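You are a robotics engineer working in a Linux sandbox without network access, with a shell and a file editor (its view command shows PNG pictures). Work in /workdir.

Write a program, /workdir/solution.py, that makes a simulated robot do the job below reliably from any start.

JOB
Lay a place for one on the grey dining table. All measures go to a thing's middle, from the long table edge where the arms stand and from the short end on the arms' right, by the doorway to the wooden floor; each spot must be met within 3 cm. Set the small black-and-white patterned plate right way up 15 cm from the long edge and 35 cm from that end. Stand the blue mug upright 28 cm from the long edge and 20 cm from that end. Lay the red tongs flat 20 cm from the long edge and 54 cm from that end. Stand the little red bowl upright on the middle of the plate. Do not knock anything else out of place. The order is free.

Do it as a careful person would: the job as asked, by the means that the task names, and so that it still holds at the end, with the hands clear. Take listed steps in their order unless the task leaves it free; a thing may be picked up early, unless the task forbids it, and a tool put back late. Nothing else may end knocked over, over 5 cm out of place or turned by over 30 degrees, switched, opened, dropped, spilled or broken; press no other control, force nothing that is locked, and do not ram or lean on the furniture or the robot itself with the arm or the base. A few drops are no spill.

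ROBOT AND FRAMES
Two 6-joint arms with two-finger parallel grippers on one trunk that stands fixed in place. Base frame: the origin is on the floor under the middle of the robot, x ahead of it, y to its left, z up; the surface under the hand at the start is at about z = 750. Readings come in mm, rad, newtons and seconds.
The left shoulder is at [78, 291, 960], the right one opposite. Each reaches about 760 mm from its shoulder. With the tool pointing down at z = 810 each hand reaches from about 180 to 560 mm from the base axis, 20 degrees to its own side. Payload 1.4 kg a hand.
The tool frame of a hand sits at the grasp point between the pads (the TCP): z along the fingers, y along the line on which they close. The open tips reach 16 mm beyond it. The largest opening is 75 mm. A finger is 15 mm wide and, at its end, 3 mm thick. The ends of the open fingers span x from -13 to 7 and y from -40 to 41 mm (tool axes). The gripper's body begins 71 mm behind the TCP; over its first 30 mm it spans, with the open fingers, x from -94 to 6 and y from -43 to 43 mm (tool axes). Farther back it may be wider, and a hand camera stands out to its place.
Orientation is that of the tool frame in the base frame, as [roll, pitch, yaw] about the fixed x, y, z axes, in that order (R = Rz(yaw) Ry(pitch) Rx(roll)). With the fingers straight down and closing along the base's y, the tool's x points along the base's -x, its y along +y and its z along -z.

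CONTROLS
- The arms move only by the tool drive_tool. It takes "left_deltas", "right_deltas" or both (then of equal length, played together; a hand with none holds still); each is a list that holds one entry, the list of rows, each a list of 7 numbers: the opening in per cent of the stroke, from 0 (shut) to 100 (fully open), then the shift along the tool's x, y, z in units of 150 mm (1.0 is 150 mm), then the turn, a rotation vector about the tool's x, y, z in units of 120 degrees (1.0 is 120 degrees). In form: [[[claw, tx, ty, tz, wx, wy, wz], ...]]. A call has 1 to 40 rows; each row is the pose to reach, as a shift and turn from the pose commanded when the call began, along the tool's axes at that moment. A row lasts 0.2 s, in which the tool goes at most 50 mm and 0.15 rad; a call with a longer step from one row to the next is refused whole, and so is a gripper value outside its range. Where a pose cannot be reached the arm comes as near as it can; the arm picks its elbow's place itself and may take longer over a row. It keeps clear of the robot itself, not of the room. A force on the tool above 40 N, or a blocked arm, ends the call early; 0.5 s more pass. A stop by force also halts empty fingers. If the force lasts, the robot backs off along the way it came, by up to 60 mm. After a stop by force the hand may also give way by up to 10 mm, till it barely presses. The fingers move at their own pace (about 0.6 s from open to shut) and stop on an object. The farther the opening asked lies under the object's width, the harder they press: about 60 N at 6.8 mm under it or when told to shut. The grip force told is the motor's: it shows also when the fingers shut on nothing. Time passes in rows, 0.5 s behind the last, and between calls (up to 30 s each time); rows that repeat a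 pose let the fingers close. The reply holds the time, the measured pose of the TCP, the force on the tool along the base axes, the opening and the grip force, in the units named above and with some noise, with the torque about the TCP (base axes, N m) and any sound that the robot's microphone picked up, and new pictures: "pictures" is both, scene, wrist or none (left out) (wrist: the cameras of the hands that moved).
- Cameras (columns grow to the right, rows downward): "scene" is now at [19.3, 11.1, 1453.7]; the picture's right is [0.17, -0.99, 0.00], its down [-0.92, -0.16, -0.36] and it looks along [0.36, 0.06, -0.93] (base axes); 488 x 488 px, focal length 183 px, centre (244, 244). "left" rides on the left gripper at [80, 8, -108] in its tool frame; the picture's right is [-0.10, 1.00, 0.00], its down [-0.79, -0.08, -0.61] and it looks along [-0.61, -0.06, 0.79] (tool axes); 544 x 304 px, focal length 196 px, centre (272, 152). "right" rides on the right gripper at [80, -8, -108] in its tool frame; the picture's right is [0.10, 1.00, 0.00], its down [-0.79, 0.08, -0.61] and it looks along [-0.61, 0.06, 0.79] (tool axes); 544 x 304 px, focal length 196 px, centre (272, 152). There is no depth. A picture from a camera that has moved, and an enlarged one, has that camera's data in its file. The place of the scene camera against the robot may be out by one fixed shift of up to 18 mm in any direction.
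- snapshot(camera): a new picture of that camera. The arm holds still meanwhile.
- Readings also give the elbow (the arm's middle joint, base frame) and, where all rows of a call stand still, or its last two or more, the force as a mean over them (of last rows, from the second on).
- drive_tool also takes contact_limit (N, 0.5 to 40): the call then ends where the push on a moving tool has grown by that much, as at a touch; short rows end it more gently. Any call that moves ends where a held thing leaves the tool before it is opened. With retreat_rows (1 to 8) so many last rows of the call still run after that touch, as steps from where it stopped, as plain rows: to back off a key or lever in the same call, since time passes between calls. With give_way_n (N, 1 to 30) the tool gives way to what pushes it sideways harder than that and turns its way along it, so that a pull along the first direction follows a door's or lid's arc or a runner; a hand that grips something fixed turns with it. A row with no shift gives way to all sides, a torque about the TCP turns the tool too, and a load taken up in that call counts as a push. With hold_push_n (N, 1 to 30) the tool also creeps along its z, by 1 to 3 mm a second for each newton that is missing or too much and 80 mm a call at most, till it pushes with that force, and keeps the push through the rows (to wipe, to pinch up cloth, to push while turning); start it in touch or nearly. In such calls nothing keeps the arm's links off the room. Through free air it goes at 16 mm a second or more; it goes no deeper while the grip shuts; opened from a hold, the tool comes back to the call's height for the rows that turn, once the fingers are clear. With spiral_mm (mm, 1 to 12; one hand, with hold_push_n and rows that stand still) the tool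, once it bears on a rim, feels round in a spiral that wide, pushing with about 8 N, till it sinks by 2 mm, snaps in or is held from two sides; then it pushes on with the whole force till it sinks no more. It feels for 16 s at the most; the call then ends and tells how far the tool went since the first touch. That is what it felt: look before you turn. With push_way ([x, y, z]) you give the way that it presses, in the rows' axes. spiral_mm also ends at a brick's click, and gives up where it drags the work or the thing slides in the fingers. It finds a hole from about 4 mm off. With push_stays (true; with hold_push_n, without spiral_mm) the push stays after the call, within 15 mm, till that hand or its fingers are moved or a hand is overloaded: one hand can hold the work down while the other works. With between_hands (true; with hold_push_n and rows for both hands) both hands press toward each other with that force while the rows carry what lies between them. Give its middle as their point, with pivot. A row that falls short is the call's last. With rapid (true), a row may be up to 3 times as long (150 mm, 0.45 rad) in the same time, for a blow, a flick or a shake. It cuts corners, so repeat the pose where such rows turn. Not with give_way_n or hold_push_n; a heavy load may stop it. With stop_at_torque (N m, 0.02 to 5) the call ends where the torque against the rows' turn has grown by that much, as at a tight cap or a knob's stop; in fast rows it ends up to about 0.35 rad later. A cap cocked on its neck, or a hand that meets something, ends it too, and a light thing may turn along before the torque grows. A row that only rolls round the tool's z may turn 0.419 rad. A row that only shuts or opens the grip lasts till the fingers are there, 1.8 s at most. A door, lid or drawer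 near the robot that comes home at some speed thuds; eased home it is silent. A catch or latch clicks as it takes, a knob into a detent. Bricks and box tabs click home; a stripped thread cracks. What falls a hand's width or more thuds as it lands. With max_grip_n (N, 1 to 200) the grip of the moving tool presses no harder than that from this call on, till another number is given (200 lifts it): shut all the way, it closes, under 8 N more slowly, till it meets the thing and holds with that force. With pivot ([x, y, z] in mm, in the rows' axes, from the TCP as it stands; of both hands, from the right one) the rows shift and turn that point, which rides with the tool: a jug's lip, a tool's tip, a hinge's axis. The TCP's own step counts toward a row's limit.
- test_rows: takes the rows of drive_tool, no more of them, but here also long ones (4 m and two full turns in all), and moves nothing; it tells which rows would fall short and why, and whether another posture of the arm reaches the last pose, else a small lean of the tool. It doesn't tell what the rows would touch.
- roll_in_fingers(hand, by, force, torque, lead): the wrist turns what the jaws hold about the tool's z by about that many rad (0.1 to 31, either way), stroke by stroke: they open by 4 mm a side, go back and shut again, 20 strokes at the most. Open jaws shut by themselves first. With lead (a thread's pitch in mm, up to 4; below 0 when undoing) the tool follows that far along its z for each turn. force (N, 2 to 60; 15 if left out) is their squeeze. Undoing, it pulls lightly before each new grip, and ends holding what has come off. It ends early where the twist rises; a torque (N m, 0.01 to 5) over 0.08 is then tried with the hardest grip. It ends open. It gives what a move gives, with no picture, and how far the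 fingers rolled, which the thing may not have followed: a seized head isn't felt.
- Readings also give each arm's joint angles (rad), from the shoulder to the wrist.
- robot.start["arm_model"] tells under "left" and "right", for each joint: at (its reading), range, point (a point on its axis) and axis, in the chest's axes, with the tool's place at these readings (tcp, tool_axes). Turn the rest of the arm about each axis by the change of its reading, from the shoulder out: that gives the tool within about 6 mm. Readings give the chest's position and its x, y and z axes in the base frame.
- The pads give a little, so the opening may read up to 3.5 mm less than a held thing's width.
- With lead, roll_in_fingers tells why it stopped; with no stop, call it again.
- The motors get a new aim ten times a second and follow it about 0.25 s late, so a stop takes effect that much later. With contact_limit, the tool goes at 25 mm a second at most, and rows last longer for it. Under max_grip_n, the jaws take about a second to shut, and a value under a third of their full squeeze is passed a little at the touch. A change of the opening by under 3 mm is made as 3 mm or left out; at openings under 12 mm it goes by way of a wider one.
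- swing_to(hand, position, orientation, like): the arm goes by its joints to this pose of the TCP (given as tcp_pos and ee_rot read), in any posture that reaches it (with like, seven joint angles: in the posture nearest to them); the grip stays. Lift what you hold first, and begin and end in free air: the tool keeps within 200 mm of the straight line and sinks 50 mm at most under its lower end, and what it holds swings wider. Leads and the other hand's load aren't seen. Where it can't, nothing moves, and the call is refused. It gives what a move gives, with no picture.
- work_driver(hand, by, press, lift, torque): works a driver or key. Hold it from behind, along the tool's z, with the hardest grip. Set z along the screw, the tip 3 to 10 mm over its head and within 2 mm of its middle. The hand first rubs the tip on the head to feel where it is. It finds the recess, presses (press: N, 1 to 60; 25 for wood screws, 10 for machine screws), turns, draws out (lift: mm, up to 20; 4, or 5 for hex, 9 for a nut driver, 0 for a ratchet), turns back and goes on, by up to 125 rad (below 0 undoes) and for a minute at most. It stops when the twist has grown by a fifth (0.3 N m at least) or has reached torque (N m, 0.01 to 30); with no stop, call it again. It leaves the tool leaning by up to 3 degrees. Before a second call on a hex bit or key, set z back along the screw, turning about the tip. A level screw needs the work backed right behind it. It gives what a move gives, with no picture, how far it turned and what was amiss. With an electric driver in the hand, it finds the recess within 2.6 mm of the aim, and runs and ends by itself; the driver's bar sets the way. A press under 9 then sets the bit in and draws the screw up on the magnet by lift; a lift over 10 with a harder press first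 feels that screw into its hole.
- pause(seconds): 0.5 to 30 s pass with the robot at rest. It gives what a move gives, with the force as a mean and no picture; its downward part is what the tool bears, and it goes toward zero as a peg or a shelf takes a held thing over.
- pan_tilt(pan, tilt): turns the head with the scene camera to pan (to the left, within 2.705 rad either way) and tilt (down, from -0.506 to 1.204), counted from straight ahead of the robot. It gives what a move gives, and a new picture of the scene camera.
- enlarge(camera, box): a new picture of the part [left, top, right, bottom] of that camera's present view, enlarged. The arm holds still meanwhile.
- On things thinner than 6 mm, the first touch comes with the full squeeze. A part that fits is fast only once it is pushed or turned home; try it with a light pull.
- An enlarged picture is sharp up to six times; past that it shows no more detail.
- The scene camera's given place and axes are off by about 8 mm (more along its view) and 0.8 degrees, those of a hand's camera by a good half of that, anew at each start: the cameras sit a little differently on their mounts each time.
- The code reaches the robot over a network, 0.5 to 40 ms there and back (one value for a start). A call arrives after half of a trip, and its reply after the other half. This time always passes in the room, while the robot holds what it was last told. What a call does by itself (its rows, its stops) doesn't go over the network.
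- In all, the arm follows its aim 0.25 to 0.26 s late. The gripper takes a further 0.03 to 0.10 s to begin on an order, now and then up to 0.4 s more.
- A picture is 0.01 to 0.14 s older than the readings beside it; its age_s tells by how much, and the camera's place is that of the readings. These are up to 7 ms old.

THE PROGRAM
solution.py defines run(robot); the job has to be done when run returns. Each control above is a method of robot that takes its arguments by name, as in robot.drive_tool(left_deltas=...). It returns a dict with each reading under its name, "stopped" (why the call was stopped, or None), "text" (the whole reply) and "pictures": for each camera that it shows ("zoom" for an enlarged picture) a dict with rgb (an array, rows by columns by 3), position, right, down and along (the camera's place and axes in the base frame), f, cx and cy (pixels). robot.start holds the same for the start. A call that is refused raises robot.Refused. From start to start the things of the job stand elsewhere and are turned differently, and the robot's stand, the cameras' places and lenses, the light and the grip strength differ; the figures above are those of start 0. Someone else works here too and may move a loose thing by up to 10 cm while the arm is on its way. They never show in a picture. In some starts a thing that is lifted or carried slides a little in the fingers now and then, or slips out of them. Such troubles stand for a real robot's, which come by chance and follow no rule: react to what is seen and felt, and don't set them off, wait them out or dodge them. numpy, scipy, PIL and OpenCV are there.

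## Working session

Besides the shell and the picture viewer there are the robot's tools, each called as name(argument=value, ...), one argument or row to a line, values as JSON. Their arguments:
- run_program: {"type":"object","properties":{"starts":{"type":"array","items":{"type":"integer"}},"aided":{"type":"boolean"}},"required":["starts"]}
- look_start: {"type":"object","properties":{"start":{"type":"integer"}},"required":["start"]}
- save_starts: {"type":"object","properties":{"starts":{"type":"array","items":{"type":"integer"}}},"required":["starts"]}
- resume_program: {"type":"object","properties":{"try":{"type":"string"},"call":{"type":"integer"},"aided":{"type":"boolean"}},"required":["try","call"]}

Start 0 reads:
time: 0.0
left_tcp_pos: [297.9, 152.1, 976.9]
left_ee_rot: [3.135, 0.005, 3.14]
left_ft_force: [0.1, 1.5, 0.2]
left_torque: [-0.02, 0.0, -0.03]
left_finger_gap: 75.0
left_grip_force: 0.0
left_joint angles: [0.487, 0.175, 0.0, 1.648, 1.319, 1.578, 0.485]
left_elbow: [118.1, 269.0, 1220.1]
right_tcp_pos: [317.8, -98.1, 952.4]
right_ee_rot: [-3.133, -0.003, -3.138]
right_ft_force: [-1.4, -0.2, 1.2]
right_torque: [0.03, 0.01, -0.04]
right_finger_gap: 75.0
right_grip_force: 0.1
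right_joint angles: [0.592, 0.363, 0.0, 1.506, 1.281, 1.576, 0.588]
right_elbow: [154.1, -237.1, 1207.0]
chest position: [-0.0, 0.0, 959.9]
chest axes: [[1.0, 0.0, 0.0], [0.0, 1.0, 0.0], [0.0, 0.0, 1.0]]
head pan, tilt: [0.169, 1.201]
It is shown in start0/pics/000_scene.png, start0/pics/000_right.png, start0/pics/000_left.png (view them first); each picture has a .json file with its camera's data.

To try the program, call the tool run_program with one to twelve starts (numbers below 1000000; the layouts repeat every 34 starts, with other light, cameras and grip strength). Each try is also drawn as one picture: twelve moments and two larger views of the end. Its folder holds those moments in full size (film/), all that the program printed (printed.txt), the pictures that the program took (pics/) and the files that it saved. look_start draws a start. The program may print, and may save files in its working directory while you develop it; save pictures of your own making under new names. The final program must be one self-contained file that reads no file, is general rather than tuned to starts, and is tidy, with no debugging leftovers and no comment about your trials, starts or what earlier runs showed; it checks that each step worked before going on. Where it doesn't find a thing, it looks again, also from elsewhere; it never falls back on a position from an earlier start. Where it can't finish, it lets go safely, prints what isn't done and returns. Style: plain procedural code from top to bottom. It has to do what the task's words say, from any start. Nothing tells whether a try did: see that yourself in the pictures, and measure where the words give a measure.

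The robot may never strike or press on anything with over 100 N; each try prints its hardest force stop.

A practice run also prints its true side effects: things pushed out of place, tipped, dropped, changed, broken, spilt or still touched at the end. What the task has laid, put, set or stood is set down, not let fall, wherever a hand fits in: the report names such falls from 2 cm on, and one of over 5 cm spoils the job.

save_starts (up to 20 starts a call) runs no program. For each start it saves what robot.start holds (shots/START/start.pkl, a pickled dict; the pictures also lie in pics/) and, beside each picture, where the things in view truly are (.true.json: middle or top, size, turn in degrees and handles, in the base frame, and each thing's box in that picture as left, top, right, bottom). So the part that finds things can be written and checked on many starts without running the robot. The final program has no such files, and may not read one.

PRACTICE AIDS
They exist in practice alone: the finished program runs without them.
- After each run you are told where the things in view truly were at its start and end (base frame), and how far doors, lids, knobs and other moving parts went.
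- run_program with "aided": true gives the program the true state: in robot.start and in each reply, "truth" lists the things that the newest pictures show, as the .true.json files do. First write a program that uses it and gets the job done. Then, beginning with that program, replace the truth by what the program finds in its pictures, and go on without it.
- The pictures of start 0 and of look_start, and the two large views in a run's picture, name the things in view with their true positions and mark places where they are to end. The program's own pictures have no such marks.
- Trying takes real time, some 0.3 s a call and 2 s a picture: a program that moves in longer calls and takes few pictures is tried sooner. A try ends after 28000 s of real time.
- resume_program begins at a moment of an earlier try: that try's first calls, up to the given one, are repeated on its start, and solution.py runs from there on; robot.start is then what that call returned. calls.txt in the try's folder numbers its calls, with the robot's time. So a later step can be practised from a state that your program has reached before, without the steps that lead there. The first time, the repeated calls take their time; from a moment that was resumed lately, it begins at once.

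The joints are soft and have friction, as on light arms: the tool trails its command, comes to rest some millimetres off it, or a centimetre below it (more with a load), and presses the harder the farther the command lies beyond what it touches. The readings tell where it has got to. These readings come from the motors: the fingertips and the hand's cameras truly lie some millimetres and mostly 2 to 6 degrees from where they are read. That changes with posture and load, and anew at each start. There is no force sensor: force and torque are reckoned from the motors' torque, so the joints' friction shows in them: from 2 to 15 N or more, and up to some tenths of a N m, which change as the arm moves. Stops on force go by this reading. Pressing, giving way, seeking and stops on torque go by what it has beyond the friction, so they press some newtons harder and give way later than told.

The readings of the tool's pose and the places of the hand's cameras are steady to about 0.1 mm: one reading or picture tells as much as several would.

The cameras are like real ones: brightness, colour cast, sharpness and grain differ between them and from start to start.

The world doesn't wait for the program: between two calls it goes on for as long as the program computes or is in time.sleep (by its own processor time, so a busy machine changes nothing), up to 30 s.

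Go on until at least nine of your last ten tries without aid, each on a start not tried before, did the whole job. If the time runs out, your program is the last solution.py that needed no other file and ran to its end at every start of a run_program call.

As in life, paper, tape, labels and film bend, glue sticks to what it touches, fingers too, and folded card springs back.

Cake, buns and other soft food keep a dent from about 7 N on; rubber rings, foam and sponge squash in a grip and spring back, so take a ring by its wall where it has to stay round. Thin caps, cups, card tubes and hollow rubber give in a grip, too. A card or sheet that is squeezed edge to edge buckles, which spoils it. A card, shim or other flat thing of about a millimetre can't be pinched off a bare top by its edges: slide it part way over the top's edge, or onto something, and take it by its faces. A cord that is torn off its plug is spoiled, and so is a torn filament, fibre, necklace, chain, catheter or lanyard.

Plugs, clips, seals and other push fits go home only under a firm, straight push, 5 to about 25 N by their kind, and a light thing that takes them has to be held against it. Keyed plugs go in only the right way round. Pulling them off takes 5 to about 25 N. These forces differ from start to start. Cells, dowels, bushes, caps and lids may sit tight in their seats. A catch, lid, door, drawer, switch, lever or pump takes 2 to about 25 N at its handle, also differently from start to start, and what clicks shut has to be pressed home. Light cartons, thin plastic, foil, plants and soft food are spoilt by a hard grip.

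```bash
cd /workdir; ls -laR . | head -50; cat start0/pics/*.json; nproc; free -g; python3 -c "import cv2, scipy, numpy; print(cv2.__version__, scipy.__version__, numpy.__version__)"; pip list 2>/dev/null
```

```text
.:
total 16
drwxr-xr-x  4 agent agent 4096 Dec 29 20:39 .
drwxr-xr-x 22 root  root  4096 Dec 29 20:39 ..
drwxr-xr-x  2 agent agent 4096 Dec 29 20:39 pics
drwxr-xr-x  3 agent agent 4096 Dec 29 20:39 start0

./pics:
total 8
drwxr-xr-x 2 agent agent 4096 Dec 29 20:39 .
drwxr-xr-x 4 agent agent 4096 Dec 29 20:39 ..

./start0:
total 12
drwxr-xr-x 3 agent agent 4096 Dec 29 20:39 .
drwxr-xr-x 4 agent agent 4096 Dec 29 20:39 ..
drwxr-xr-x 2 agent agent 4096 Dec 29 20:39 pics

./start0/pics:
total 804
drwxr-xr-x 2 agent agent   4096 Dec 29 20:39 .
drwxr-xr-x 3 agent agent   4096 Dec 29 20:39 ..
-rw-r--r-- 1 agent agent    197 Jan  1  1970 000_left.json
-rw-r--r-- 1 agent agent 196959 Jan  1  1970 000_left.png
-rw-r--r-- 1 agent agent    196 Jan  1  1970 000_right.json
-rw-r--r-- 1 agent agent 254128 Jan  1  1970 000_right.png
-rw-r--r-- 1 agent agent    193 Jan  1  1970 000_scene.json
-rw-r--r-- 1 agent agent 342941 Jan  1  1970 000_scene.png
{"position": [217.7, 159.2, 1084.2], "right": [0.0982, 0.9951, 0.0065], "down": [0.7846, -0.0815, 0.6147], "along": [0.6122, -0.0553, -0.7889], "f": 196.1, "cx": 272.0, "cy": 152.0, "age_s": 0.024}{"position": [238.4, -105.1, 1060.1], "right": [-0.1027, 0.9947, -0.0094], "down": [0.7888, 0.0872, 0.6085], "along": [0.606, 0.055, -0.7935], "f": 196.1, "cx": 272.0, "cy": 152.0, "age_s": 0.041}{"position": [19.3, 11.1, 1453.7], "right": [0.1681, -0.9858, 0.0], "down": [-0.9188, -0.1567, -0.3624], "along": [0.3572, 0.0609, -0.932], "f": 182.7, "cx": 244.0, "cy": 244.0, "age_s": 0.024}2
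               total        used        free      shared  buff/cache   available
Mem:               3           0           3           0           0           3
Swap:              0           0           0
4.12.0 1.16.1 2.3.5
```

View /workdir/start0/pics/000_scene.png

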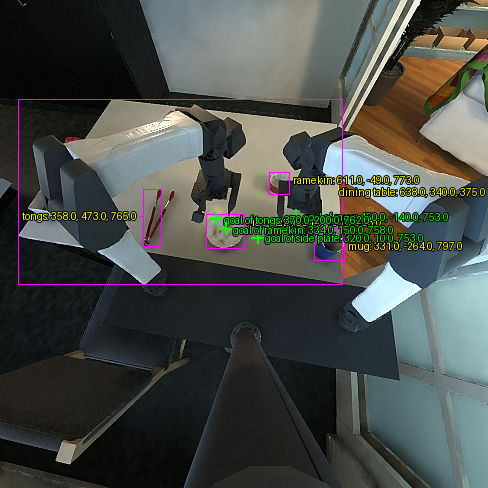

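View /workdir/start0/pics/000_right.png

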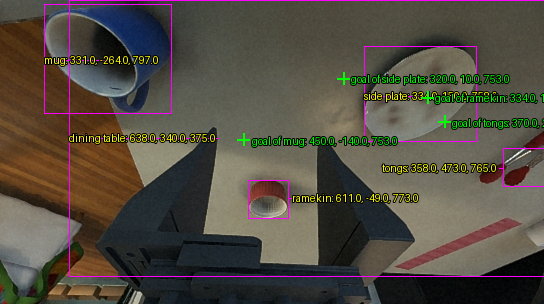

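View /workdir/start0/pics/000_left.png

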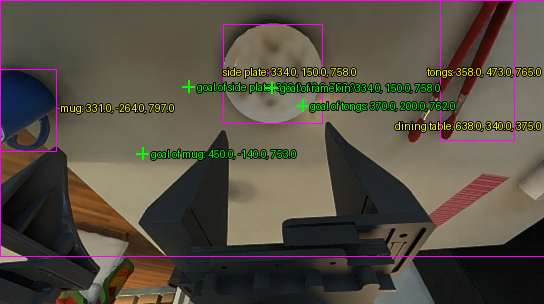

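save_starts(
  starts=[0,1,2,3,4,5,6,7,8,9,10,11,12,13,14,15,16,17,18,19],
)

```text
shots/0: start.pkl, pics/000_scene.true.json, pics/000_right.true.json, pics/000_left.true.json
shots/1: start.pkl, pics/000_scene.true.json, pics/000_right.true.json, pics/000_left.true.json
shots/2: start.pkl, pics/000_scene.true.json, pics/000_right.true.json, pics/000_left.true.json
shots/3: start.pkl, pics/000_scene.true.json, pics/000_right.true.json, pics/000_left.true.json
shots/4: start.pkl, pics/000_scene.true.json, pics/000_right.true.json, pics/000_left.true.json
shots/5: start.pkl, pics/000_scene.true.json, pics/000_right.true.json, pics/000_left.true.json
shots/6: start.pkl, pics/000_scene.true.json, pics/000_right.true.json, pics/000_left.true.json
shots/7: start.pkl, pics/000_scene.true.json, pics/000_right.true.json, pics/000_left.true.json
shots/8: start.pkl, pics/000_scene.true.json, pics/000_right.true.json, pics/000_left.true.json
shots/9: start.pkl, pics/000_scene.true.json, pics/000_right.true.json, pics/000_left.true.json
shots/10: start.pkl, pics/000_scene.true.json, pics/000_right.true.json, pics/000_left.true.json
shots/11: start.pkl, pics/000_scene.true.json, pics/000_right.true.json, pics/000_left.true.json
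shots/12: start.pkl, pics/000_scene.true.json, pics/000_right.true.json, pics/000_left.true.json
shots/13: start.pkl, pics/000_scene.true.json, pics/000_right.true.json, pics/000_left.true.json
shots/14: start.pkl, pics/000_scene.true.json, pics/000_right.true.json, pics/000_left.true.json
shots/15: start.pkl, pics/000_scene.true.json, pics/000_right.true.json, pics/000_left.true.json
shots/16: start.pkl, pics/000_scene.true.json, pics/000_right.true.json, pics/000_left.true.json
shots/17: start.pkl, pics/000_scene.true.json, pics/000_right.true.json, pics/000_left.true.json
shots/18: start.pkl, pics/000_scene.true.json, pics/000_right.true.json, pics/000_left.true.json
shots/19: start.pkl, pics/000_scene.true.json, pics/000_right.true.json, pics/000_left.true.json
```

look_start(
  start=1,
)

```text
time: 0.0
left_tcp_pos: [309.1, 123.7, 952.9]
left_ee_rot: [-3.133, 0.0, 3.138]
left_ft_force: [0.2, -0.4, 0.0]
left_torque: [0.02, -0.03, 0.0]
left_finger_gap: 74.9
left_grip_force: 0.1
left_joint angles: [0.538, 0.267, 0.0, 1.63, 1.241, 1.562, 0.536]
left_elbow: [136.9, 254.1, 1215.0]
right_tcp_pos: [338.7, -201.1, 952.6]
right_ee_rot: [3.133, -0.002, 3.14]
right_ft_force: [1.2, -0.6, -1.0]
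right_torque: [0.0, 0.0, 0.0]
right_finger_gap: 74.9
right_grip_force: 0.2
right_joint angles: [0.291, 0.253, 0.0, 1.649, 1.239, 1.562, 0.293]
right_elbow: [141.8, -275.0, 1216.0]
chest position: [0.2, -0.0, 960.0]
chest axes: [[1.0, 0.0, 0.0], [0.0, 1.0, 0.0], [0.0, 0.0, 1.0]]
head pan, tilt: [-0.206, 0.951]
pictures: runs/002_start1/pics/000_scene.png, runs/002_start1/pics/000_right.png, runs/002_start1/pics/000_left.png
```

```bash
cd /workdir; ls shots/0 shots/0/pics; cat shots/0/pics/*.true.json; python3 -c "
import pickle
d=pickle.load(open('shots/0/start.pkl','rb'))
for k,v in d.items():
    if k=='pictures':
        for c,p in v.items(): print(c,{a:(b if a!='rgb' else b.shape) for a,b in p.items()})
    else: print(k,repr(v))
"
```

```text
shots/0:
pics
start.pkl

shots/0/pics:
000_left.json
000_left.png
000_left.true.json
000_right.json
000_right.png
000_right.true.json
000_scene.json
000_scene.png
000_scene.true.json
{"time_s": 0.0, "things": [{"name": "side plate", "centre": [334.0, 150.0, 758.0], "size": [160.0, 158.0, 16.0], "yaw": 3.0, "tilt": 0, "foot_top_z": [750.0, 766.0], "box": [223, 24, 322, 123]}, {"name": "dining table", "centre": [638.0, 340.0, 375.0], "size": [935.0, 1360.0, 750.0], "yaw": 0.0, "tilt": 0, "foot_top_z": [0.0, 750.0], "box": [0, 0, 544, 256]}, {"name": "mug", "centre": [331.0, -264.0, 797.0], "size": [116.0, 78.0, 95.0], "yaw": 0.0, "tilt": 0, "foot_top_z": [750.0, 845.0], "handles": [[385.0, -264.0, 805.0]], "box": [0, 69, 56, 151]}, {"name": "tongs", "centre": [358.0, 473.0, 765.0], "size": [269.0, 45.0, 30.0], "yaw": 0.0, "tilt": 0, "foot_top_z": [750.0, 780.0], "handles": [[326.0, 458.0, 765.0]], "box": [440, 0, 514, 140]}, {"name": "ramekin", "centre": [611.0, -49.0, 773.0], "size": [90.0, 88.0, 46.0], "yaw": -73.0, "tilt": 0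, "foot_top_z": [750.0, 796.0]}]}{"time_s": 0.0, "things": [{"name": "side plate", "centre": [334.0, 150.0, 758.0], "size": [160.0, 158.0, 16.0], "yaw": 3.0, "tilt": 0, "foot_top_z": [750.0, 766.0], "box": [364, 46, 476, 141]}, {"name": "dining table", "centre": [638.0, 340.0, 375.0], "size": [935.0, 1360.0, 750.0], "yaw": 0.0, "tilt": 0, "foot_top_z": [0.0, 750.0], "box": [69, 0, 544, 276]}, {"name": "mug", "centre": [331.0, -264.0, 797.0], "size": [116.0, 78.0, 95.0], "yaw": 0.0, "tilt": 0, "foot_top_z": [750.0, 845.0], "handles": [[385.0, -264.0, 805.0]], "box": [44, 4, 171, 113]}, {"name": "tongs", "centre": [358.0, 473.0, 765.0], "size": [269.0, 45.0, 30.0], "yaw": 0.0, "tilt": 0, "foot_top_z": [750.0, 780.0], "handles": [[326.0, 458.0, 765.0]], "box": [503, 148, 544, 186]}, {"name": "ramekin", "centre": [611.0, -49.0, 773.0], "size": [90.0, 88.0, 46.0], "yaw": -73.0, "tilt": 0, "foot_top_z": [750.0, 796.0], "box": [248, 180, 288, 218]}]}{"time_s": 0.0, "things": [{"name": "side plate", "centre": [334.0, 150.0, 758.0], "size": [160.0, 158.0, 16.0], "yaw": 3.0, "tilt": 0, "foot_top_z": [750.0, 766.0], "box": [206, 214, 244, 248]}, {"name": "dining table", "centre": [638.0, 340.0, 375.0], "size": [935.0, 1360.0, 750.0], "yaw": 0.0, "tilt": 0, "foot_top_z": [0.0, 750.0], "box": [18, 99, 342, 284]}, {"name": "mug", "centre": [331.0, -264.0, 797.0], "size": [116.0, 78.0, 95.0], "yaw": 0.0, "tilt": 0, "foot_top_z": [750.0, 845.0], "handles": [[385.0, -264.0, 805.0]], "box": [314, 228, 344, 260]}, {"name": "tongs", "centre": [358.0, 473.0, 765.0], "size": [269.0, 45.0, 30.0], "yaw": 0.0, "tilt": 0, "foot_top_z": [750.0, 780.0], "handles": [[326.0, 458.0, 765.0]], "box": [143, 189, 161, 246]}, {"name": "ramekin", "centre": [611.0, -49.0, 773.0], "size": [90.0, 88.0, 46.0],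 "yaw": -73.0, "tilt": 0, "foot_top_z": [750.0, 796.0], "box": [269, 172, 289, 194]}]}stopped None
text 'time: 0.0\nleft_tcp_pos: [297.9, 152.1, 976.9]\nleft_ee_rot: [3.135, 0.005, 3.14]\nleft_ft_force: [0.1, 1.5, 0.2]\nleft_torque: [-0.02, 0.0, -0.03]\nleft_finger_gap: 75.0\nleft_grip_force: 0.0\nleft_joint angles: [0.487, 0.175, 0.0, 1.648, 1.319, 1.578, 0.485]\nleft_elbow: [118.1, 269.0, 1220.1]\nright_tcp_pos: [317.8, -98.1, 952.4]\nright_ee_rot: [-3.133, -0.003, -3.138]\nright_ft_force: [-1.4, -0.2, 1.2]\nright_torque: [0.03, 0.01, -0.04]\nright_finger_gap: 75.0\nright_grip_force: 0.1\nright_joint angles: [0.592, 0.363, 0.0, 1.506, 1.281, 1.576, 0.588]\nright_elbow: [154.1, -237.1, 1207.0]\nchest position: [-0.0, 0.0, 959.9]\nchest axes: [[1.0, 0.0, 0.0], [0.0, 1.0, 0.0], [0.0, 0.0, 1.0]]\nhead pan, tilt: [0.169, 1.201]'
time 0.0
left_tcp_pos [297.9, 152.1, 976.9]
left_ee_rot [3.135, 0.005, 3.14]
left_ft_force [0.1, 1.5, 0.2]
left_torque [-0.02, 0.0, -0.03]
left_finger_gap 75.0
left_grip_force 0.0
left_joint angles [0.487, 0.175, 0.0, 1.648, 1.319, 1.578, 0.485]
left_elbow [118.1, 269.0, 1220.1]
right_tcp_pos [317.8, -98.1, 952.4]
right_ee_rot [-3.133, -0.003, -3.138]
right_ft_force [-1.4, -0.2, 1.2]
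right_torque [0.03, 0.01, -0.04]
right_finger_gap 75.0
right_grip_force 0.1
right_joint angles [0.592, 0.363, 0.0, 1.506, 1.281, 1.576, 0.588]
right_elbow [154.1, -237.1, 1207.0]
chest position [-0.0, 0.0, 959.9]
chest axes [[1.0, 0.0, 0.0], [0.0, 1.0, 0.0], [0.0, 0.0, 1.0]]
head pan, tilt [0.169, 1.201]
scene {'position': array([  19.3,   11.1, 1453.7]), 'right': array([ 0.1681, -0.9858,  0.    ]), 'down': array([-0.9188, -0.1567, -0.3624]), 'along': array([ 0.3572,  0.0609, -0.932 ]), 'f': 182.7, 'cx': 244.0, 'cy': 244.0, 'age_s': 0.024, 'rgb': (488, 488, 3)}
right {'position': array([ 238.4, -105.1, 1060.1]), 'right': array([-0.1027,  0.9947, -0.0094]), 'down': array([0.7888, 0.0872, 0.6085]), 'along': array([ 0.606 ,  0.055 , -0.7935]), 'f': 196.1, 'cx': 272.0, 'cy': 152.0, 'age_s': 0.041, 'rgb': (304, 544, 3)}
left {'position': array([ 217.7,  159.2, 1084.2]), 'right': array([0.0982, 0.9951, 0.0065]), 'down': array([ 0.7846, -0.0815,  0.6147]), 'along': array([ 0.6122, -0.0553, -0.7889]), 'f': 196.1, 'cx': 272.0, 'cy': 152.0, 'age_s': 0.024, 'rgb': (304, 544, 3)}
arm_model {'left': {'at': [0.48764, 0.17436, 0.0, 1.64707, 1.31912, 1.57848, 0.4859], 'range': [[-2.58309, 3.01942], [-1.53589, 2.05949], [0.0, 0.0], [0.03491, 3.05433], [-1.53589, 1.53589], [0.03491, 3.10669], [-2.05949, 2.05949]], 'point': [[60.0, 300.0, -40.9], [77.7, 290.6, 0.0], [77.7, 290.6, 0.0], [118.1, 269.1, 260.0], [341.0, 151.0, 257.3], [375.9, 132.4, 183.4], [341.2, 151.2, 148.0]], 'axis': [[0.0, 0.0, -1.0], [0.4686, 0.8834, 0.0], [0.0, 0.0, 0.0], [0.4686, 0.8834, 0.0], [0.4686, 0.8834, 0.0], [0.8834, -0.4686, 0.0009], [-0.0044, -0.0063, 1.0]], 'slides': [False, False, False, False, False, False, False], 'tcp': [297.8, 152.1, 16.8], 'tool_axes': [[-1.0, 0.0018, -0.0044], [0.0017, 1.0, 0.0064],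 [0.0044, 0.0063, -1.0]]}, 'right': {'at': [0.59236, 0.36216, 0.0, 1.50604, 1.2816, 1.57673, 0.58853], 'range': [[-2.58309, 3.01942], [-1.53589, 2.05949], [0.0, 0.0], [0.03491, 3.05433], [-1.53589, 1.53589], [0.03491, 3.10669], [-2.05949, 2.05949]], 'point': [[60.0, -300.0, -40.9], [76.6, -288.8, 0.0], [76.6, -288.8, 0.0], [154.2, -236.6, 246.9], [363.1, -96.0, 232.5], [395.4, -74.3, 158.1], [362.5, -96.7, 123.2]], 'axis': [[0.0, 0.0, 1.0], [-0.5584, 0.8296, 0.0], [0.0, 0.0, 0.0], [-0.5584, 0.8296, 0.0], [-0.5584, 0.8296, 0.0], [-0.8296, -0.5584, 0.0081], [-0.0034, -0.0095, -1.0]], 'slides': [False, False, False, False, False, False, False], 'tcp': [318.0, -98.1, -7.7], 'tool_axes': [[-1.0, -0.004, 0.0035], [-0.004, 0.9999, -0.0095], [-0.0034, -0.0095, -1.0]]}}
```

save_starts(
  starts=[20,21,22,23,24,25,26,27,28,29,30,31,32,33],
)

```text
shots/20: start.pkl, pics/000_scene.true.json, pics/000_right.true.json, pics/000_left.true.json
shots/21: start.pkl, pics/000_scene.true.json, pics/000_right.true.json, pics/000_left.true.json
shots/22: start.pkl, pics/000_scene.true.json, pics/000_right.true.json, pics/000_left.true.json
shots/23: start.pkl, pics/000_scene.true.json, pics/000_right.true.json, pics/000_left.true.json
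shots/24: start.pkl, pics/000_scene.true.json, pics/000_right.true.json, pics/000_left.true.json
shots/25: start.pkl, pics/000_scene.true.json, pics/000_right.true.json, pics/000_left.true.json
shots/26: start.pkl, pics/000_scene.true.json, pics/000_right.true.json, pics/000_left.true.json
shots/27: start.pkl, pics/000_scene.true.json, pics/000_right.true.json, pics/000_left.true.json
shots/28: start.pkl, pics/000_scene.true.json, pics/000_right.true.json, pics/000_left.true.json
shots/29: start.pkl, pics/000_scene.true.json, pics/000_right.true.json, pics/000_left.true.json
shots/30: start.pkl, pics/000_scene.true.json, pics/000_right.true.json, pics/000_left.true.json
shots/31: start.pkl, pics/000_scene.true.json, pics/000_right.true.json, pics/000_left.true.json
shots/32: start.pkl, pics/000_scene.true.json, pics/000_right.true.json, pics/000_left.true.json
shots/33: start.pkl, pics/000_scene.true.json, pics/000_right.true.json, pics/000_left.true.json
```

```bash
cd /workdir; cat > lst.py <<'E'
import json,pickle,glob
for s in range(34):
    T={}
    for c in ('scene','left','right'):
        for t in json.load(open(f'shots/{s}/pics/000_{c}.true.json'))['things']: T[t['name']]=t
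    d=pickle.load(open(f'shots/{s}/start.pkl','rb'))
    print(s,d['left_tcp_pos'],d['right_tcp_pos'],d['head pan, tilt'],d['pictures']['scene']['f'],d['pictures']['left']['f'],d['pictures']['right']['f'])
    for n in sorted(T):
        t=T[n]; print('    ',n,t['centre'],t['size'],t['yaw'],t['tilt'],t.get('handles',''))
E
python3 lst.py
python3 - <<'E'
from PIL import Image
for k in range(0,34,12):
    im=Image.new('RGB',(488*4,488*3))
    for i,s in enumerate(range(k,min(34,k+12))):
        im.paste(Image.open(f'/workdir/shots/{s}/pics/000_scene.png'),(i%4*488,i//4*488))
    im.save(f'/workdir/pics/m{k}.png')
E
```

```text
0 [297.9, 152.1, 976.9] [317.8, -98.1, 952.4] [0.169, 1.201] 182.7 196.1 196.1
     dining table [638.0, 340.0, 375.0] [935.0, 1360.0, 750.0] 0.0 0 
     mug [331.0, -264.0, 797.0] [116.0, 78.0, 95.0] 0.0 0 [[385.0, -264.0, 805.0]]
     ramekin [611.0, -49.0, 773.0] [90.0, 88.0, 46.0] -73.0 0 
     side plate [334.0, 150.0, 758.0] [160.0, 158.0, 16.0] 3.0 0 
     tongs [358.0, 473.0, 765.0] [269.0, 45.0, 30.0] 0.0 0 [[326.0, 458.0, 765.0]]
1 [309.1, 123.7, 952.9] [338.7, -201.1, 952.6] [-0.206, 0.951] 200.1 196.1 196.1
     dining table [638.0, 240.0, 375.0] [935.0, 1360.0, 750.0] 0.0 0 
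     mug [399.0, -339.0, 797.0] [116.0, 78.0, 95.0] 0.0 0 [[453.0, -339.0, 805.0]]
     ramekin [608.0, -124.0, 773.0] [90.0, 88.0, 46.0] -79.0 0 
     side plate [430.0, 50.0, 758.0] [160.0, 158.0, 16.0] 0.0 0 
     tongs [351.0, 290.0, 765.0] [269.0, 45.0, 30.0] 0.0 0 [[319.0, 275.0, 765.0]]
2 [317.4, 98.3, 953.1] [340.3, -199.0, 952.6] [-0.269, 1.101] 197.3 196.1 196.1
     dining table [638.0, 240.0, 375.0] [935.0, 1360.0, 750.0] 0.0 0 
     mug [242.0, -275.0, 797.0] [116.0, 78.0, 95.0] 0.0 0 [[296.0, -275.0, 805.0]]
     ramekin [635.0, -166.0, 773.0] [90.0, 88.0, 46.0] 74.0 0 
     side plate [430.0, 50.0, 758.0] [160.0, 158.0, 16.0] 0.0 0 
     tongs [394.0, 252.0, 765.0] [269.0, 45.0, 30.0] 0.0 0 [[362.0, 237.0, 765.0]]
3 [340.5, 202.4, 952.7] [256.7, -95.2, 999.3] [0.005, 1.0] 206.0 196.1 196.1
     dining table [638.0, 340.0, 375.0] [935.0, 1360.0, 750.0] 0.0 0 
     mug [384.0, -227.0, 797.0] [116.0, 78.0, 95.0] 0.0 0 [[438.0, -227.0, 805.0]]
     ramekin [573.0, -58.0, 773.0] [90.0, 88.0, 46.0] 101.0 0 
     side plate [442.0, 174.0, 758.0] [160.0, 158.0, 16.0] 86.0 0 
     tongs [465.0, 407.0, 765.0] [269.0, 45.0, 30.0] 0.0 0 [[433.0, 392.0, 765.0]]
4 [359.1, 166.2, 952.8] [324.4, -78.8, 952.7] [-0.08, 0.925] 220.8 196.1 196.1
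     dining table [688.0, 340.0, 375.0] [935.0, 1360.0, 750.0] 0.0 0 
     mug [461.0, -252.0, 797.0] [116.0, 78.0, 95.0] 0.0 0 [[515.0, -252.0, 805.0]]
     ramekin [645.0, 92.0, 773.0] [90.0, 88.0, 46.0] 98.0 0 
     side plate [480.0, 150.0, 758.0] [160.0, 158.0, 16.0] 0.0 0 
     tongs [504.0, 310.0, 765.0] [269.0, 45.0, 30.0] 0.0 0 [[472.0, 295.0, 765.0]]
5 [352.5, 177.9, 952.5] [313.2, -112.3, 952.9] [0.031, 1.138] 244.9 196.1 196.1
     dining table [688.0, 340.0, 375.0] [935.0, 1360.0, 750.0] 0.0 0 
     mug [485.0, -284.0, 797.0] [116.0, 78.0, 95.0] 0.0 0 [[539.0, -284.0, 805.0]]
     ramekin [579.0, -15.0, 773.0] [90.0, 88.0, 46.0] -102.0 0 
     side plate [399.0, 138.0, 758.0] [160.0, 158.0, 16.0] -180.0 0 
     tongs [515.0, 362.0, 765.0] [269.0, 45.0, 30.0] 0.0 0 [[483.0, 347.0, 765.0]]
6 [303.5, 135.1, 1014.2] [267.4, -69.9, 1017.0] [-0.04, 1.201] 187.5 196.1 196.1
     dining table [588.0, 290.0, 375.0] [935.0, 1360.0, 750.0] 0.0 0 
     mug [296.0, -206.0, 797.0] [116.0, 78.0, 95.0] 0.0 0 [[350.0, -206.0, 805.0]]
     ramekin [560.0, -28.0, 773.0] [90.0, 88.0, 46.0] -26.0 0 
     side plate [385.0, 147.0, 758.0] [160.0, 158.0, 16.0] -83.0 0 
     tongs [399.0, 280.0, 765.0] [269.0, 45.0, 30.0] 0.0 0 [[367.0, 265.0, 765.0]]
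7 [315.2, 108.5, 953.0] [307.5, -129.7, 952.9] [-0.077, 0.967] 240.0 196.1 196.1
     dining table [638.0, 290.0, 375.0] [935.0, 1360.0, 750.0] 0.0 0 
     mug [415.0, -359.0, 797.0] [116.0, 78.0, 95.0] 0.0 0 [[469.0, -359.0, 805.0]]
     ramekin [607.0, -86.0, 773.0] [90.0, 88.0, 46.0] -177.0 0 
     side plate [343.0, 91.0, 758.0] [160.0, 158.0, 16.0] 85.0 0 
     tongs [430.0, 363.0, 765.0] [269.0, 45.0, 30.0] 0.0 0 [[398.0, 348.0, 765.0]]
8 [307.0, 128.5, 952.6] [297.2, -151.0, 997.0] [-0.052, 1.058] 199.1 196.1 196.1
     dining table [638.0, 290.0, 375.0] [935.0, 1360.0, 750.0] 0.0 0 
     mug [390.0, -304.0, 797.0] [116.0, 78.0, 95.0] 0.0 0 [[444.0, -304.0, 805.0]]
     ramekin [581.0, -62.0, 773.0] [90.0, 88.0, 46.0] -175.0 0 
     side plate [430.0, 100.0, 758.0] [160.0, 158.0, 16.0] 0.0 0 
     tongs [334.0, 348.0, 765.0] [269.0, 45.0, 30.0] 0.0 0 [[302.0, 333.0, 765.0]]
9 [309.4, 128.7, 990.6] [264.3, -64.4, 1012.1] [0.042, 1.187] 190.2 196.1 196.1
     dining table [638.0, 290.0, 375.0] [935.0, 1360.0, 750.0] 0.0 0 
     mug [325.0, -215.0, 797.0] [116.0, 78.0, 95.0] 0.0 0 [[379.0, -215.0, 805.0]]
     ramekin [596.0, -51.0, 773.0] [90.0, 88.0, 46.0] 53.0 0 
     side plate [435.0, 151.0, 758.0] [160.0, 158.0, 16.0] 86.0 0 
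     tongs [425.0, 394.0, 765.0] [269.0, 45.0, 30.0] 0.0 0 [[393.0, 379.0, 765.0]]
10 [316.0, 103.6, 953.0] [298.0, -148.6, 1008.4] [-0.325, 0.89] 197.0 196.1 196.1
     dining table [638.0, 240.0, 375.0] [935.0, 1360.0, 750.0] 0.0 0 
     mug [364.0, -298.0, 797.0] [116.0, 78.0, 95.0] 0.0 0 [[418.0, -298.0, 805.0]]
     ramekin [610.0, -5.0, 773.0] [90.0, 88.0, 46.0] 177.0 0 
     side plate [430.0, 50.0, 758.0] [160.0, 158.0, 16.0] 0.0 0 
     tongs [464.0, 184.0, 765.0] [269.0, 45.0, 30.0] 0.0 0 [[432.0, 169.0, 765.0]]
11 [313.8, 236.7, 992.8] [319.4, -88.7, 952.5] [0.073, 0.995] 251.2 196.1 196.1
     dining table [738.0, 390.0, 375.0] [935.0, 1360.0, 750.0] 0.0 0 
     mug [326.0, -173.0, 797.0] [116.0, 78.0, 95.0] 0.0 0 [[380.0, -173.0, 805.0]]
     ramekin [696.0, 4.0, 773.0] [90.0, 88.0, 46.0] 110.0 0 
     side plate [426.0, 193.0, 758.0] [160.0, 158.0, 16.0] 178.0 0 
     tongs [405.0, 336.0, 765.0] [269.0, 45.0, 30.0] 0.0 0 [[373.0, 321.0, 765.0]]
12 [300.4, 144.7, 1005.0] [251.9, -101.8, 1009.8] [-0.288, 1.201] 201.0 196.1 196.1
     dining table [588.0, 290.0, 375.0] [935.0, 1360.0, 750.0] 0.0 0 
     mug [390.0, -317.0, 797.0] [116.0, 78.0, 95.0] 0.0 0 [[444.0, -317.0, 805.0]]
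     ramekin [568.0, 3.0, 773.0] [90.0, 88.0, 46.0] -140.0 0 
     side plate [277.0, 99.0, 758.0] [160.0, 158.0, 16.0] 2.0 0 
     tongs [321.0, 264.0, 765.0] [269.0, 45.0, 30.0] 0.0 0 [[289.0, 249.0, 765.0]]
13 [306.8, 134.3, 953.0] [313.9, -114.5, 952.4] [-0.052, 1.093] 218.1 196.1 196.1
     dining table [588.0, 290.0, 375.0] [935.0, 1360.0, 750.0] 0.0 0 
     mug [260.0, -291.0, 797.0] [116.0, 78.0, 95.0] 0.0 0 [[314.0, -291.0, 805.0]]
     ramekin [548.0, 55.0, 773.0] [90.0, 88.0, 46.0] -142.0 0 
     side plate [246.0, 143.0, 758.0] [160.0, 158.0, 16.0] 94.0 0 
     tongs [326.0, 316.0, 765.0] [269.0, 45.0, 30.0] 0.0 0 [[294.0, 301.0, 765.0]]
14 [262.0, 459.2, 1004.1] [312.2, -119.8, 981.7] [-0.131, 1.063] 193.5 196.1 196.1
     dining table [638.0, 290.0, 375.0] [935.0, 1360.0, 750.0] 0.0 0 
     mug [340.0, -321.0, 797.0] [116.0, 78.0, 95.0] 0.0 0 [[394.0, -321.0, 805.0]]Traceback (most recent call last):
  File "/workdir/lst.py", line 9, in <module>
    t=T[n]; print('    ',n,t['centre'],t['size'],t['yaw'],t['tilt'],t.get('handles',''))
                                       ~^^^^^^^^
KeyError: 'size'
```

```bash
cd /workdir; cat shots/14/pics/000_*.true.json; echo; cat > lst.py <<'E'
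import json,pickle,glob
for s in range(14,34):
    T={}
    for c in ('scene','left','right'):
        for t in json.load(open(f'shots/{s}/pics/000_{c}.true.json'))['things']: T.setdefault(t['name'],{}).update(t)
    d=pickle.load(open(f'shots/{s}/start.pkl','rb'))
    print(s,d['left_tcp_pos'],d['right_tcp_pos'],d['head pan, tilt'],d['pictures']['scene']['f'])
    print('   ',' | '.join(f"{n} {T[n].get('centre')} {T[n].get('yaw')} {T[n].get('tilt')}" for n in sorted(T)))
E
python3 lst.py
```

```text
{"time_s": 0.0, "things": [{"name": "side plate", "centre": [430.0, 100.0, 758.0], "size": [160.0, 158.0, 16.0], "yaw": 0.0, "tilt": 0, "foot_top_z": [750.0, 766.0], "box": [53, 124, 141, 182]}, {"name": "dining table", "centre": [638.0, 290.0, 375.0], "size": [935.0, 1360.0, 750.0], "yaw": 0.0, "tilt": 0, "foot_top_z": [0.0, 750.0], "box": [0, 0, 544, 283]}, {"name": "mug", "centre": [340.0, -321.0, 797.0], "size": [116.0, 78.0, 95.0], "yaw": 0.0, "tilt": 0, "foot_top_z": [750.0, 845.0], "handles": [[394.0, -321.0, 805.0]]}, {"name": "tongs", "centre": [455.0, 367.0, 765.0], "size": [269.0, 45.0, 30.0], "yaw": 0.0, "tilt": 0, "foot_top_z": [750.0, 780.0], "handles": [[423.0, 352.0, 765.0]], "box": [198, 90, 245, 195]}, {"name": "ramekin", "centre": [594.0, -75.0, 773.0], "size": [90.0, 88.0, 46.0], "yaw": 99.0, "tilt": 0, "foot_top_z": [750.0, 796.0], "box": [40, 195, 94, 229]}, {"name": "rag ball", "centre": [386.0, 829.0, 808.0], "corners": [[372.0, 898.0, 800.0], [324.0, 819.0, 794.0], [357.0, 778.0, 798.0], [443.0, 789.0, 814.0]], "top_z": 876.0, "box": [421, 83, 518, 157]}]}{"time_s": 0.0, "things": [{"name": "side plate", "centre": [430.0, 100.0, 758.0], "size": [160.0, 158.0, 16.0], "yaw": 0.0, "tilt": 0, "foot_top_z": [750.0, 766.0], "box": [337, 98, 424, 165]}, {"name":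 "dining table", "centre": [638.0, 290.0, 375.0], "size": [935.0, 1360.0, 750.0], "yaw": 0.0, "tilt": 0, "foot_top_z": [0.0, 750.0], "box": [86, 0, 544, 277]}, {"name": "mug", "centre": [340.0, -321.0, 797.0], "size": [116.0, 78.0, 95.0], "yaw": 0.0, "tilt": 0, "foot_top_z": [750.0, 845.0], "handles": [[394.0, -321.0, 805.0]], "box": [59, 6, 169, 102]}, {"name": "tongs", "centre": [455.0, 367.0, 765.0], "size": [269.0, 45.0, 30.0], "yaw": 0.0, "tilt": 0, "foot_top_z": [750.0, 780.0], "handles": [[423.0, 352.0, 765.0]], "box": [451, 100, 544, 202]}, {"name": "ramekin", "centre": [594.0, -75.0, 773.0], "size": [90.0, 88.0, 46.0], "yaw": 99.0, "tilt": 0, "foot_top_z": [750.0, 796.0], "box": [257, 164, 296, 202]}, {"name": "rag ball", "centre": [386.0, 829.0, 808.0], "corners": [[372.0, 898.0, 800.0], [324.0, 819.0, 794.0], [357.0, 778.0, 798.0], [443.0, 789.0, 814.0]], "top_z": 876.0}]}{"time_s": 0.0, "things": [{"name": "side plate", "centre": [430.0, 100.0, 758.0], "size": [160.0, 158.0, 16.0], "yaw": 0.0, "tilt": 0, "foot_top_z": [750.0, 766.0], "box": [188, 231, 228, 266]}, {"name": "dining table", "centre": [638.0, 290.0, 375.0], "size": [935.0, 1360.0, 750.0], "yaw": 0.0, "tilt": 0, "foot_top_z": [0.0, 750.0], "box": [21, 145, 343, 331]}, {"name": "mug", "centre": [340.0, -321.0, 797.0], "size": [116.0, 78.0, 95.0], "yaw": 0.0, "tilt": 0, "foot_top_z": [750.0, 845.0], "handles": [[394.0, -321.0, 805.0]], "box": [305, 237, 334, 270]}, {"name": "tongs", "centre": [455.0, 367.0, 765.0], "size": [269.0, 45.0, 30.0], "yaw": 0.0, "tilt": 0, "foot_top_z": [750.0, 780.0], "handles": [[423.0, 352.0, 765.0]], "box": [137, 223, 145, 284]}, {"name": "ramekin", "centre": [594.0, -75.0, 773.0], "size": [90.0, 88.0, 46.0], "yaw": 99.0, "tilt": 0, "foot_top_z": [750.0, 796.0], "box":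 [235, 200, 248, 222]}, {"name": "rag ball", "centre": [386.0, 829.0, 808.0], "corners": [[372.0, 898.0, 800.0], [324.0, 819.0, 794.0], [357.0, 778.0, 798.0], [443.0, 789.0, 814.0]], "top_z": 876.0, "box": [0, 276, 24, 293]}]}
14 [262.0, 459.2, 1004.1] [312.2, -119.8, 981.7] [-0.131, 1.063] 193.5
    dining table [638.0, 290.0, 375.0] 0.0 0 | mug [340.0, -321.0, 797.0] 0.0 0 | rag ball [386.0, 829.0, 808.0] None None | ramekin [594.0, -75.0, 773.0] 99.0 0 | side plate [430.0, 100.0, 758.0] 0.0 0 | tongs [455.0, 367.0, 765.0] 0.0 0
15 [363.1, 226.0, 951.7] [269.4, -46.1, 952.8] [-0.005, 0.934] 183.7
    dining table [638.0, 340.0, 375.0] 0.0 0 | mug [354.0, -195.0, 797.0] 0.0 0 | ramekin [620.0, 58.0, 773.0] 50.0 0 | side plate [403.0, 146.0, 758.0] -90.0 0 | tongs [434.0, 377.0, 765.0] 0.0 0
16 [293.9, 161.4, 1023.0] [296.4, -151.5, 977.8] [-0.112, 1.105] 228.3
    dining table [638.0, 290.0, 375.0] 0.0 0 | mug [354.0, -203.0, 797.0] 0.0 0 | ramekin [586.0, -31.0, 773.0] -55.0 0 | side plate [417.0, 116.0, 758.0] 98.0 0 | tongs [444.0, 281.0, 765.0] 0.0 0
17 [299.1, 146.3, 1000.2] [262.7, -70.1, 1001.8] [-0.059, 1.157] 215.6
    dining table [638.0, 290.0, 375.0] 0.0 0 | mug [374.0, -237.0, 797.0] 0.0 0 | ramekin [612.0, 8.0, 773.0] -161.0 0 | side plate [430.0, 100.0, 758.0] 0.0 0 | tongs [466.0, 363.0, 765.0] 0.0 0
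18 [360.3, 158.6, 952.7] [311.6, -116.7, 952.8] [-0.182, 0.941] 217.6
    dining table [738.0, 290.0, 375.0] 0.0 0 | mug [323.0, -237.0, 797.0] 0.0 0 | ramekin [672.0, -2.0, 773.0] 92.0 0 | side plate [456.0, 79.0, 758.0] 95.0 0 | tongs [524.0, 254.0, 765.0] 0.0 0
19 [288.9, 166.7, 979.8] [319.1, -93.9, 952.8] [0.12, 1.101] 212.6
    dining table [638.0, 340.0, 375.0] 0.0 0 | mug [285.0, -174.0, 797.0] 0.0 0 | ramekin [626.0, 40.0, 773.0] -112.0 0 | side plate [315.0, 152.0, 758.0] 7.0 0 | tongs [429.0, 451.0, 765.0] 0.0 0
20 [314.5, 109.0, 985.4] [312.5, -118.1, 952.7] [-0.208, 1.054] 253.4
    dining table [638.0, 290.0, 375.0] 0.0 0 | mug [412.0, -264.0, 797.0] 0.0 0 | ramekin [570.0, -50.0, 773.0] -163.0 0 | side plate [396.0, 95.0, 758.0] -171.0 0 | tongs [474.0, 236.0, 765.0] 0.0 0
21 [344.0, 195.6, 952.7] [357.5, -165.2, 952.6] [-0.082, 1.175] 235.4
    dining table [588.0, 290.0, 375.0] 0.0 0 | mug [252.0, -212.0, 797.0] 0.0 0 | ramekin [610.0, -60.0, 773.0] -116.0 0 | side plate [376.0, 130.0, 758.0] 89.0 0 | tongs [456.0, 345.0, 765.0] 0.0 0
22 [301.5, 552.6, 954.0] [318.8, -100.6, 952.5] [0.117, 1.169] 212.8
    dining table [688.0, 340.0, 375.0] 0.0 0 | mug [329.0, -286.0, 797.0] 0.0 0 | rag ball [547.0, 873.0, 803.0] None None | ramekin [645.0, -107.0, 773.0] 127.0 0 | side plate [481.0, 220.0, 758.0] -97.0 0 | tongs [428.0, 443.0, 765.0] 0.0 0
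23 [323.0, 526.3, 957.3] [360.0, -159.9, 952.8] [-0.002, 0.965] 219.3
    dining table [688.0, 290.0, 375.0] 0.0 0 | mug [312.0, -298.0, 797.0] 0.0 0 | rag ball [547.0, 823.0, 803.0] None None | ramekin [651.0, -36.0, 773.0] -30.0 0 | scrap dish [540.0, 840.0, 775.0] 0.0 0 | side plate [480.0, 100.0, 758.0] 0.0 0 | tongs [422.0, 348.0, 765.0] 0.0 0
24 [359.6, 166.1, 953.2] [293.6, -157.3, 1007.2] [-0.145, 0.951] 229.8
    dining table [688.0, 290.0, 375.0] 0.0 0 | mug [446.0, -240.0, 797.0] 0.0 0 | ramekin [666.0, -18.0, 773.0] 17.0 0 | side plate [400.0, 74.0, 758.0] -179.0 0 | tongs [564.0, 292.0, 765.0] 0.0 0
25 [320.0, 90.9, 953.2] [291.4, -161.0, 996.8] [-0.086, 0.949] 236.2
    dining table [638.0, 240.0, 375.0] 0.0 0 | mug [347.0, -398.0, 797.0] 0.0 0 | ramekin [622.0, -137.0, 773.0] -71.0 0 | side plate [430.0, 50.0, 758.0] 0.0 0 | tongs [365.0, 339.0, 765.0] 0.0 0
26 [297.4, 153.9, 1009.6] [380.4, -197.4, 952.1] [0.005, 0.895] 195.8
    dining table [688.0, 290.0, 375.0] 0.0 0 | mug [476.0, -287.0, 797.0] 0.0 0 | ramekin [645.0, -70.0, 773.0] 169.0 0 | side plate [469.0, 111.0, 758.0] 95.0 0 | tongs [523.0, 359.0, 765.0] 0.0 0
27 [285.1, 172.2, 998.7] [313.6, -110.4, 953.2] [-0.112, 1.155] 248.7
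    dining table [638.0, 290.0, 375.0] 0.0 0 | mug [252.0, -257.0, 797.0] 0.0 0 | ramekin [594.0, 42.0, 773.0] -166.0 0 | side plate [429.0, 134.0, 758.0] 172.0 0 | tongs [444.0, 291.0, 765.0] 0.0 0
28 [313.2, 112.0, 953.2] [358.4, -215.3, 952.3] [-0.175, 1.187] 190.4
    dining table [638.0, 240.0, 375.0] 0.0 0 | mug [420.0, -402.0, 797.0] 0.0 0 | ramekin [601.0, -175.0, 773.0] -78.0 0 | side plate [435.0, 78.0, 758.0] 1.0 0 | tongs [454.0, 350.0, 765.0] 0.0 0
29 [260.1, 79.6, 1009.8] [312.9, -113.6, 992.3] [-0.175, 1.166] 214.4
    dining table [588.0, 290.0, 375.0] 0.0 0 | mug [243.0, -214.0, 797.0] 0.0 0 | ramekin [537.0, -102.0, 773.0] 90.0 0 | side plate [344.0, 95.0, 758.0] -96.0 0 | tongs [375.0, 266.0, 765.0] 0.0 0
30 [342.9, 198.5, 952.6] [324.3, -80.5, 952.8] [-0.002, 1.134] 221.3
    dining table [688.0, 340.0, 375.0] 0.0 0 | mug [391.0, -275.0, 797.0] 0.0 0 | ramekin [625.0, 102.0, 773.0] 175.0 0 | side plate [405.0, 142.0, 758.0] -173.0 0 | tongs [505.0, 366.0, 765.0] 0.0 0
31 [297.7, 150.2, 1006.7] [262.0, -72.7, 994.8] [0.019, 1.011] 252.9
    dining table [688.0, 340.0, 375.0] 0.0 0 | mug [505.0, -274.0, 797.0] 0.0 0 | ramekin [624.0, -9.0, 773.0] -134.0 0 | side plate [459.0, 151.0, 758.0] -83.0 0 | tongs [541.0, 406.0, 765.0] 0.0 0
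32 [310.8, 120.6, 953.1] [286.2, -171.0, 1019.1] [-0.157, 1.201] 183.9
    dining table [638.0, 240.0, 375.0] 0.0 0 | mug [354.0, -300.0, 797.0] 0.0 0 | ramekin [497.0, -100.0, 773.0] 92.0 0 | side plate [434.0, 83.0, 758.0] 91.0 0 | tongs [408.0, 222.0, 765.0] 0.0 0
33 [318.0, 98.7, 953.6] [352.8, -173.5, 952.4] [-0.049, 1.154] 223.1
    dining table [638.0, 290.0, 375.0] 0.0 0 | mug [412.0, -331.0, 797.0] 0.0 0 | ramekin [592.0, -155.0, 773.0] 178.0 0 | side plate [411.0, 107.0, 758.0] 92.0 0 | tongs [416.0, 380.0, 765.0] 0.0 0
```

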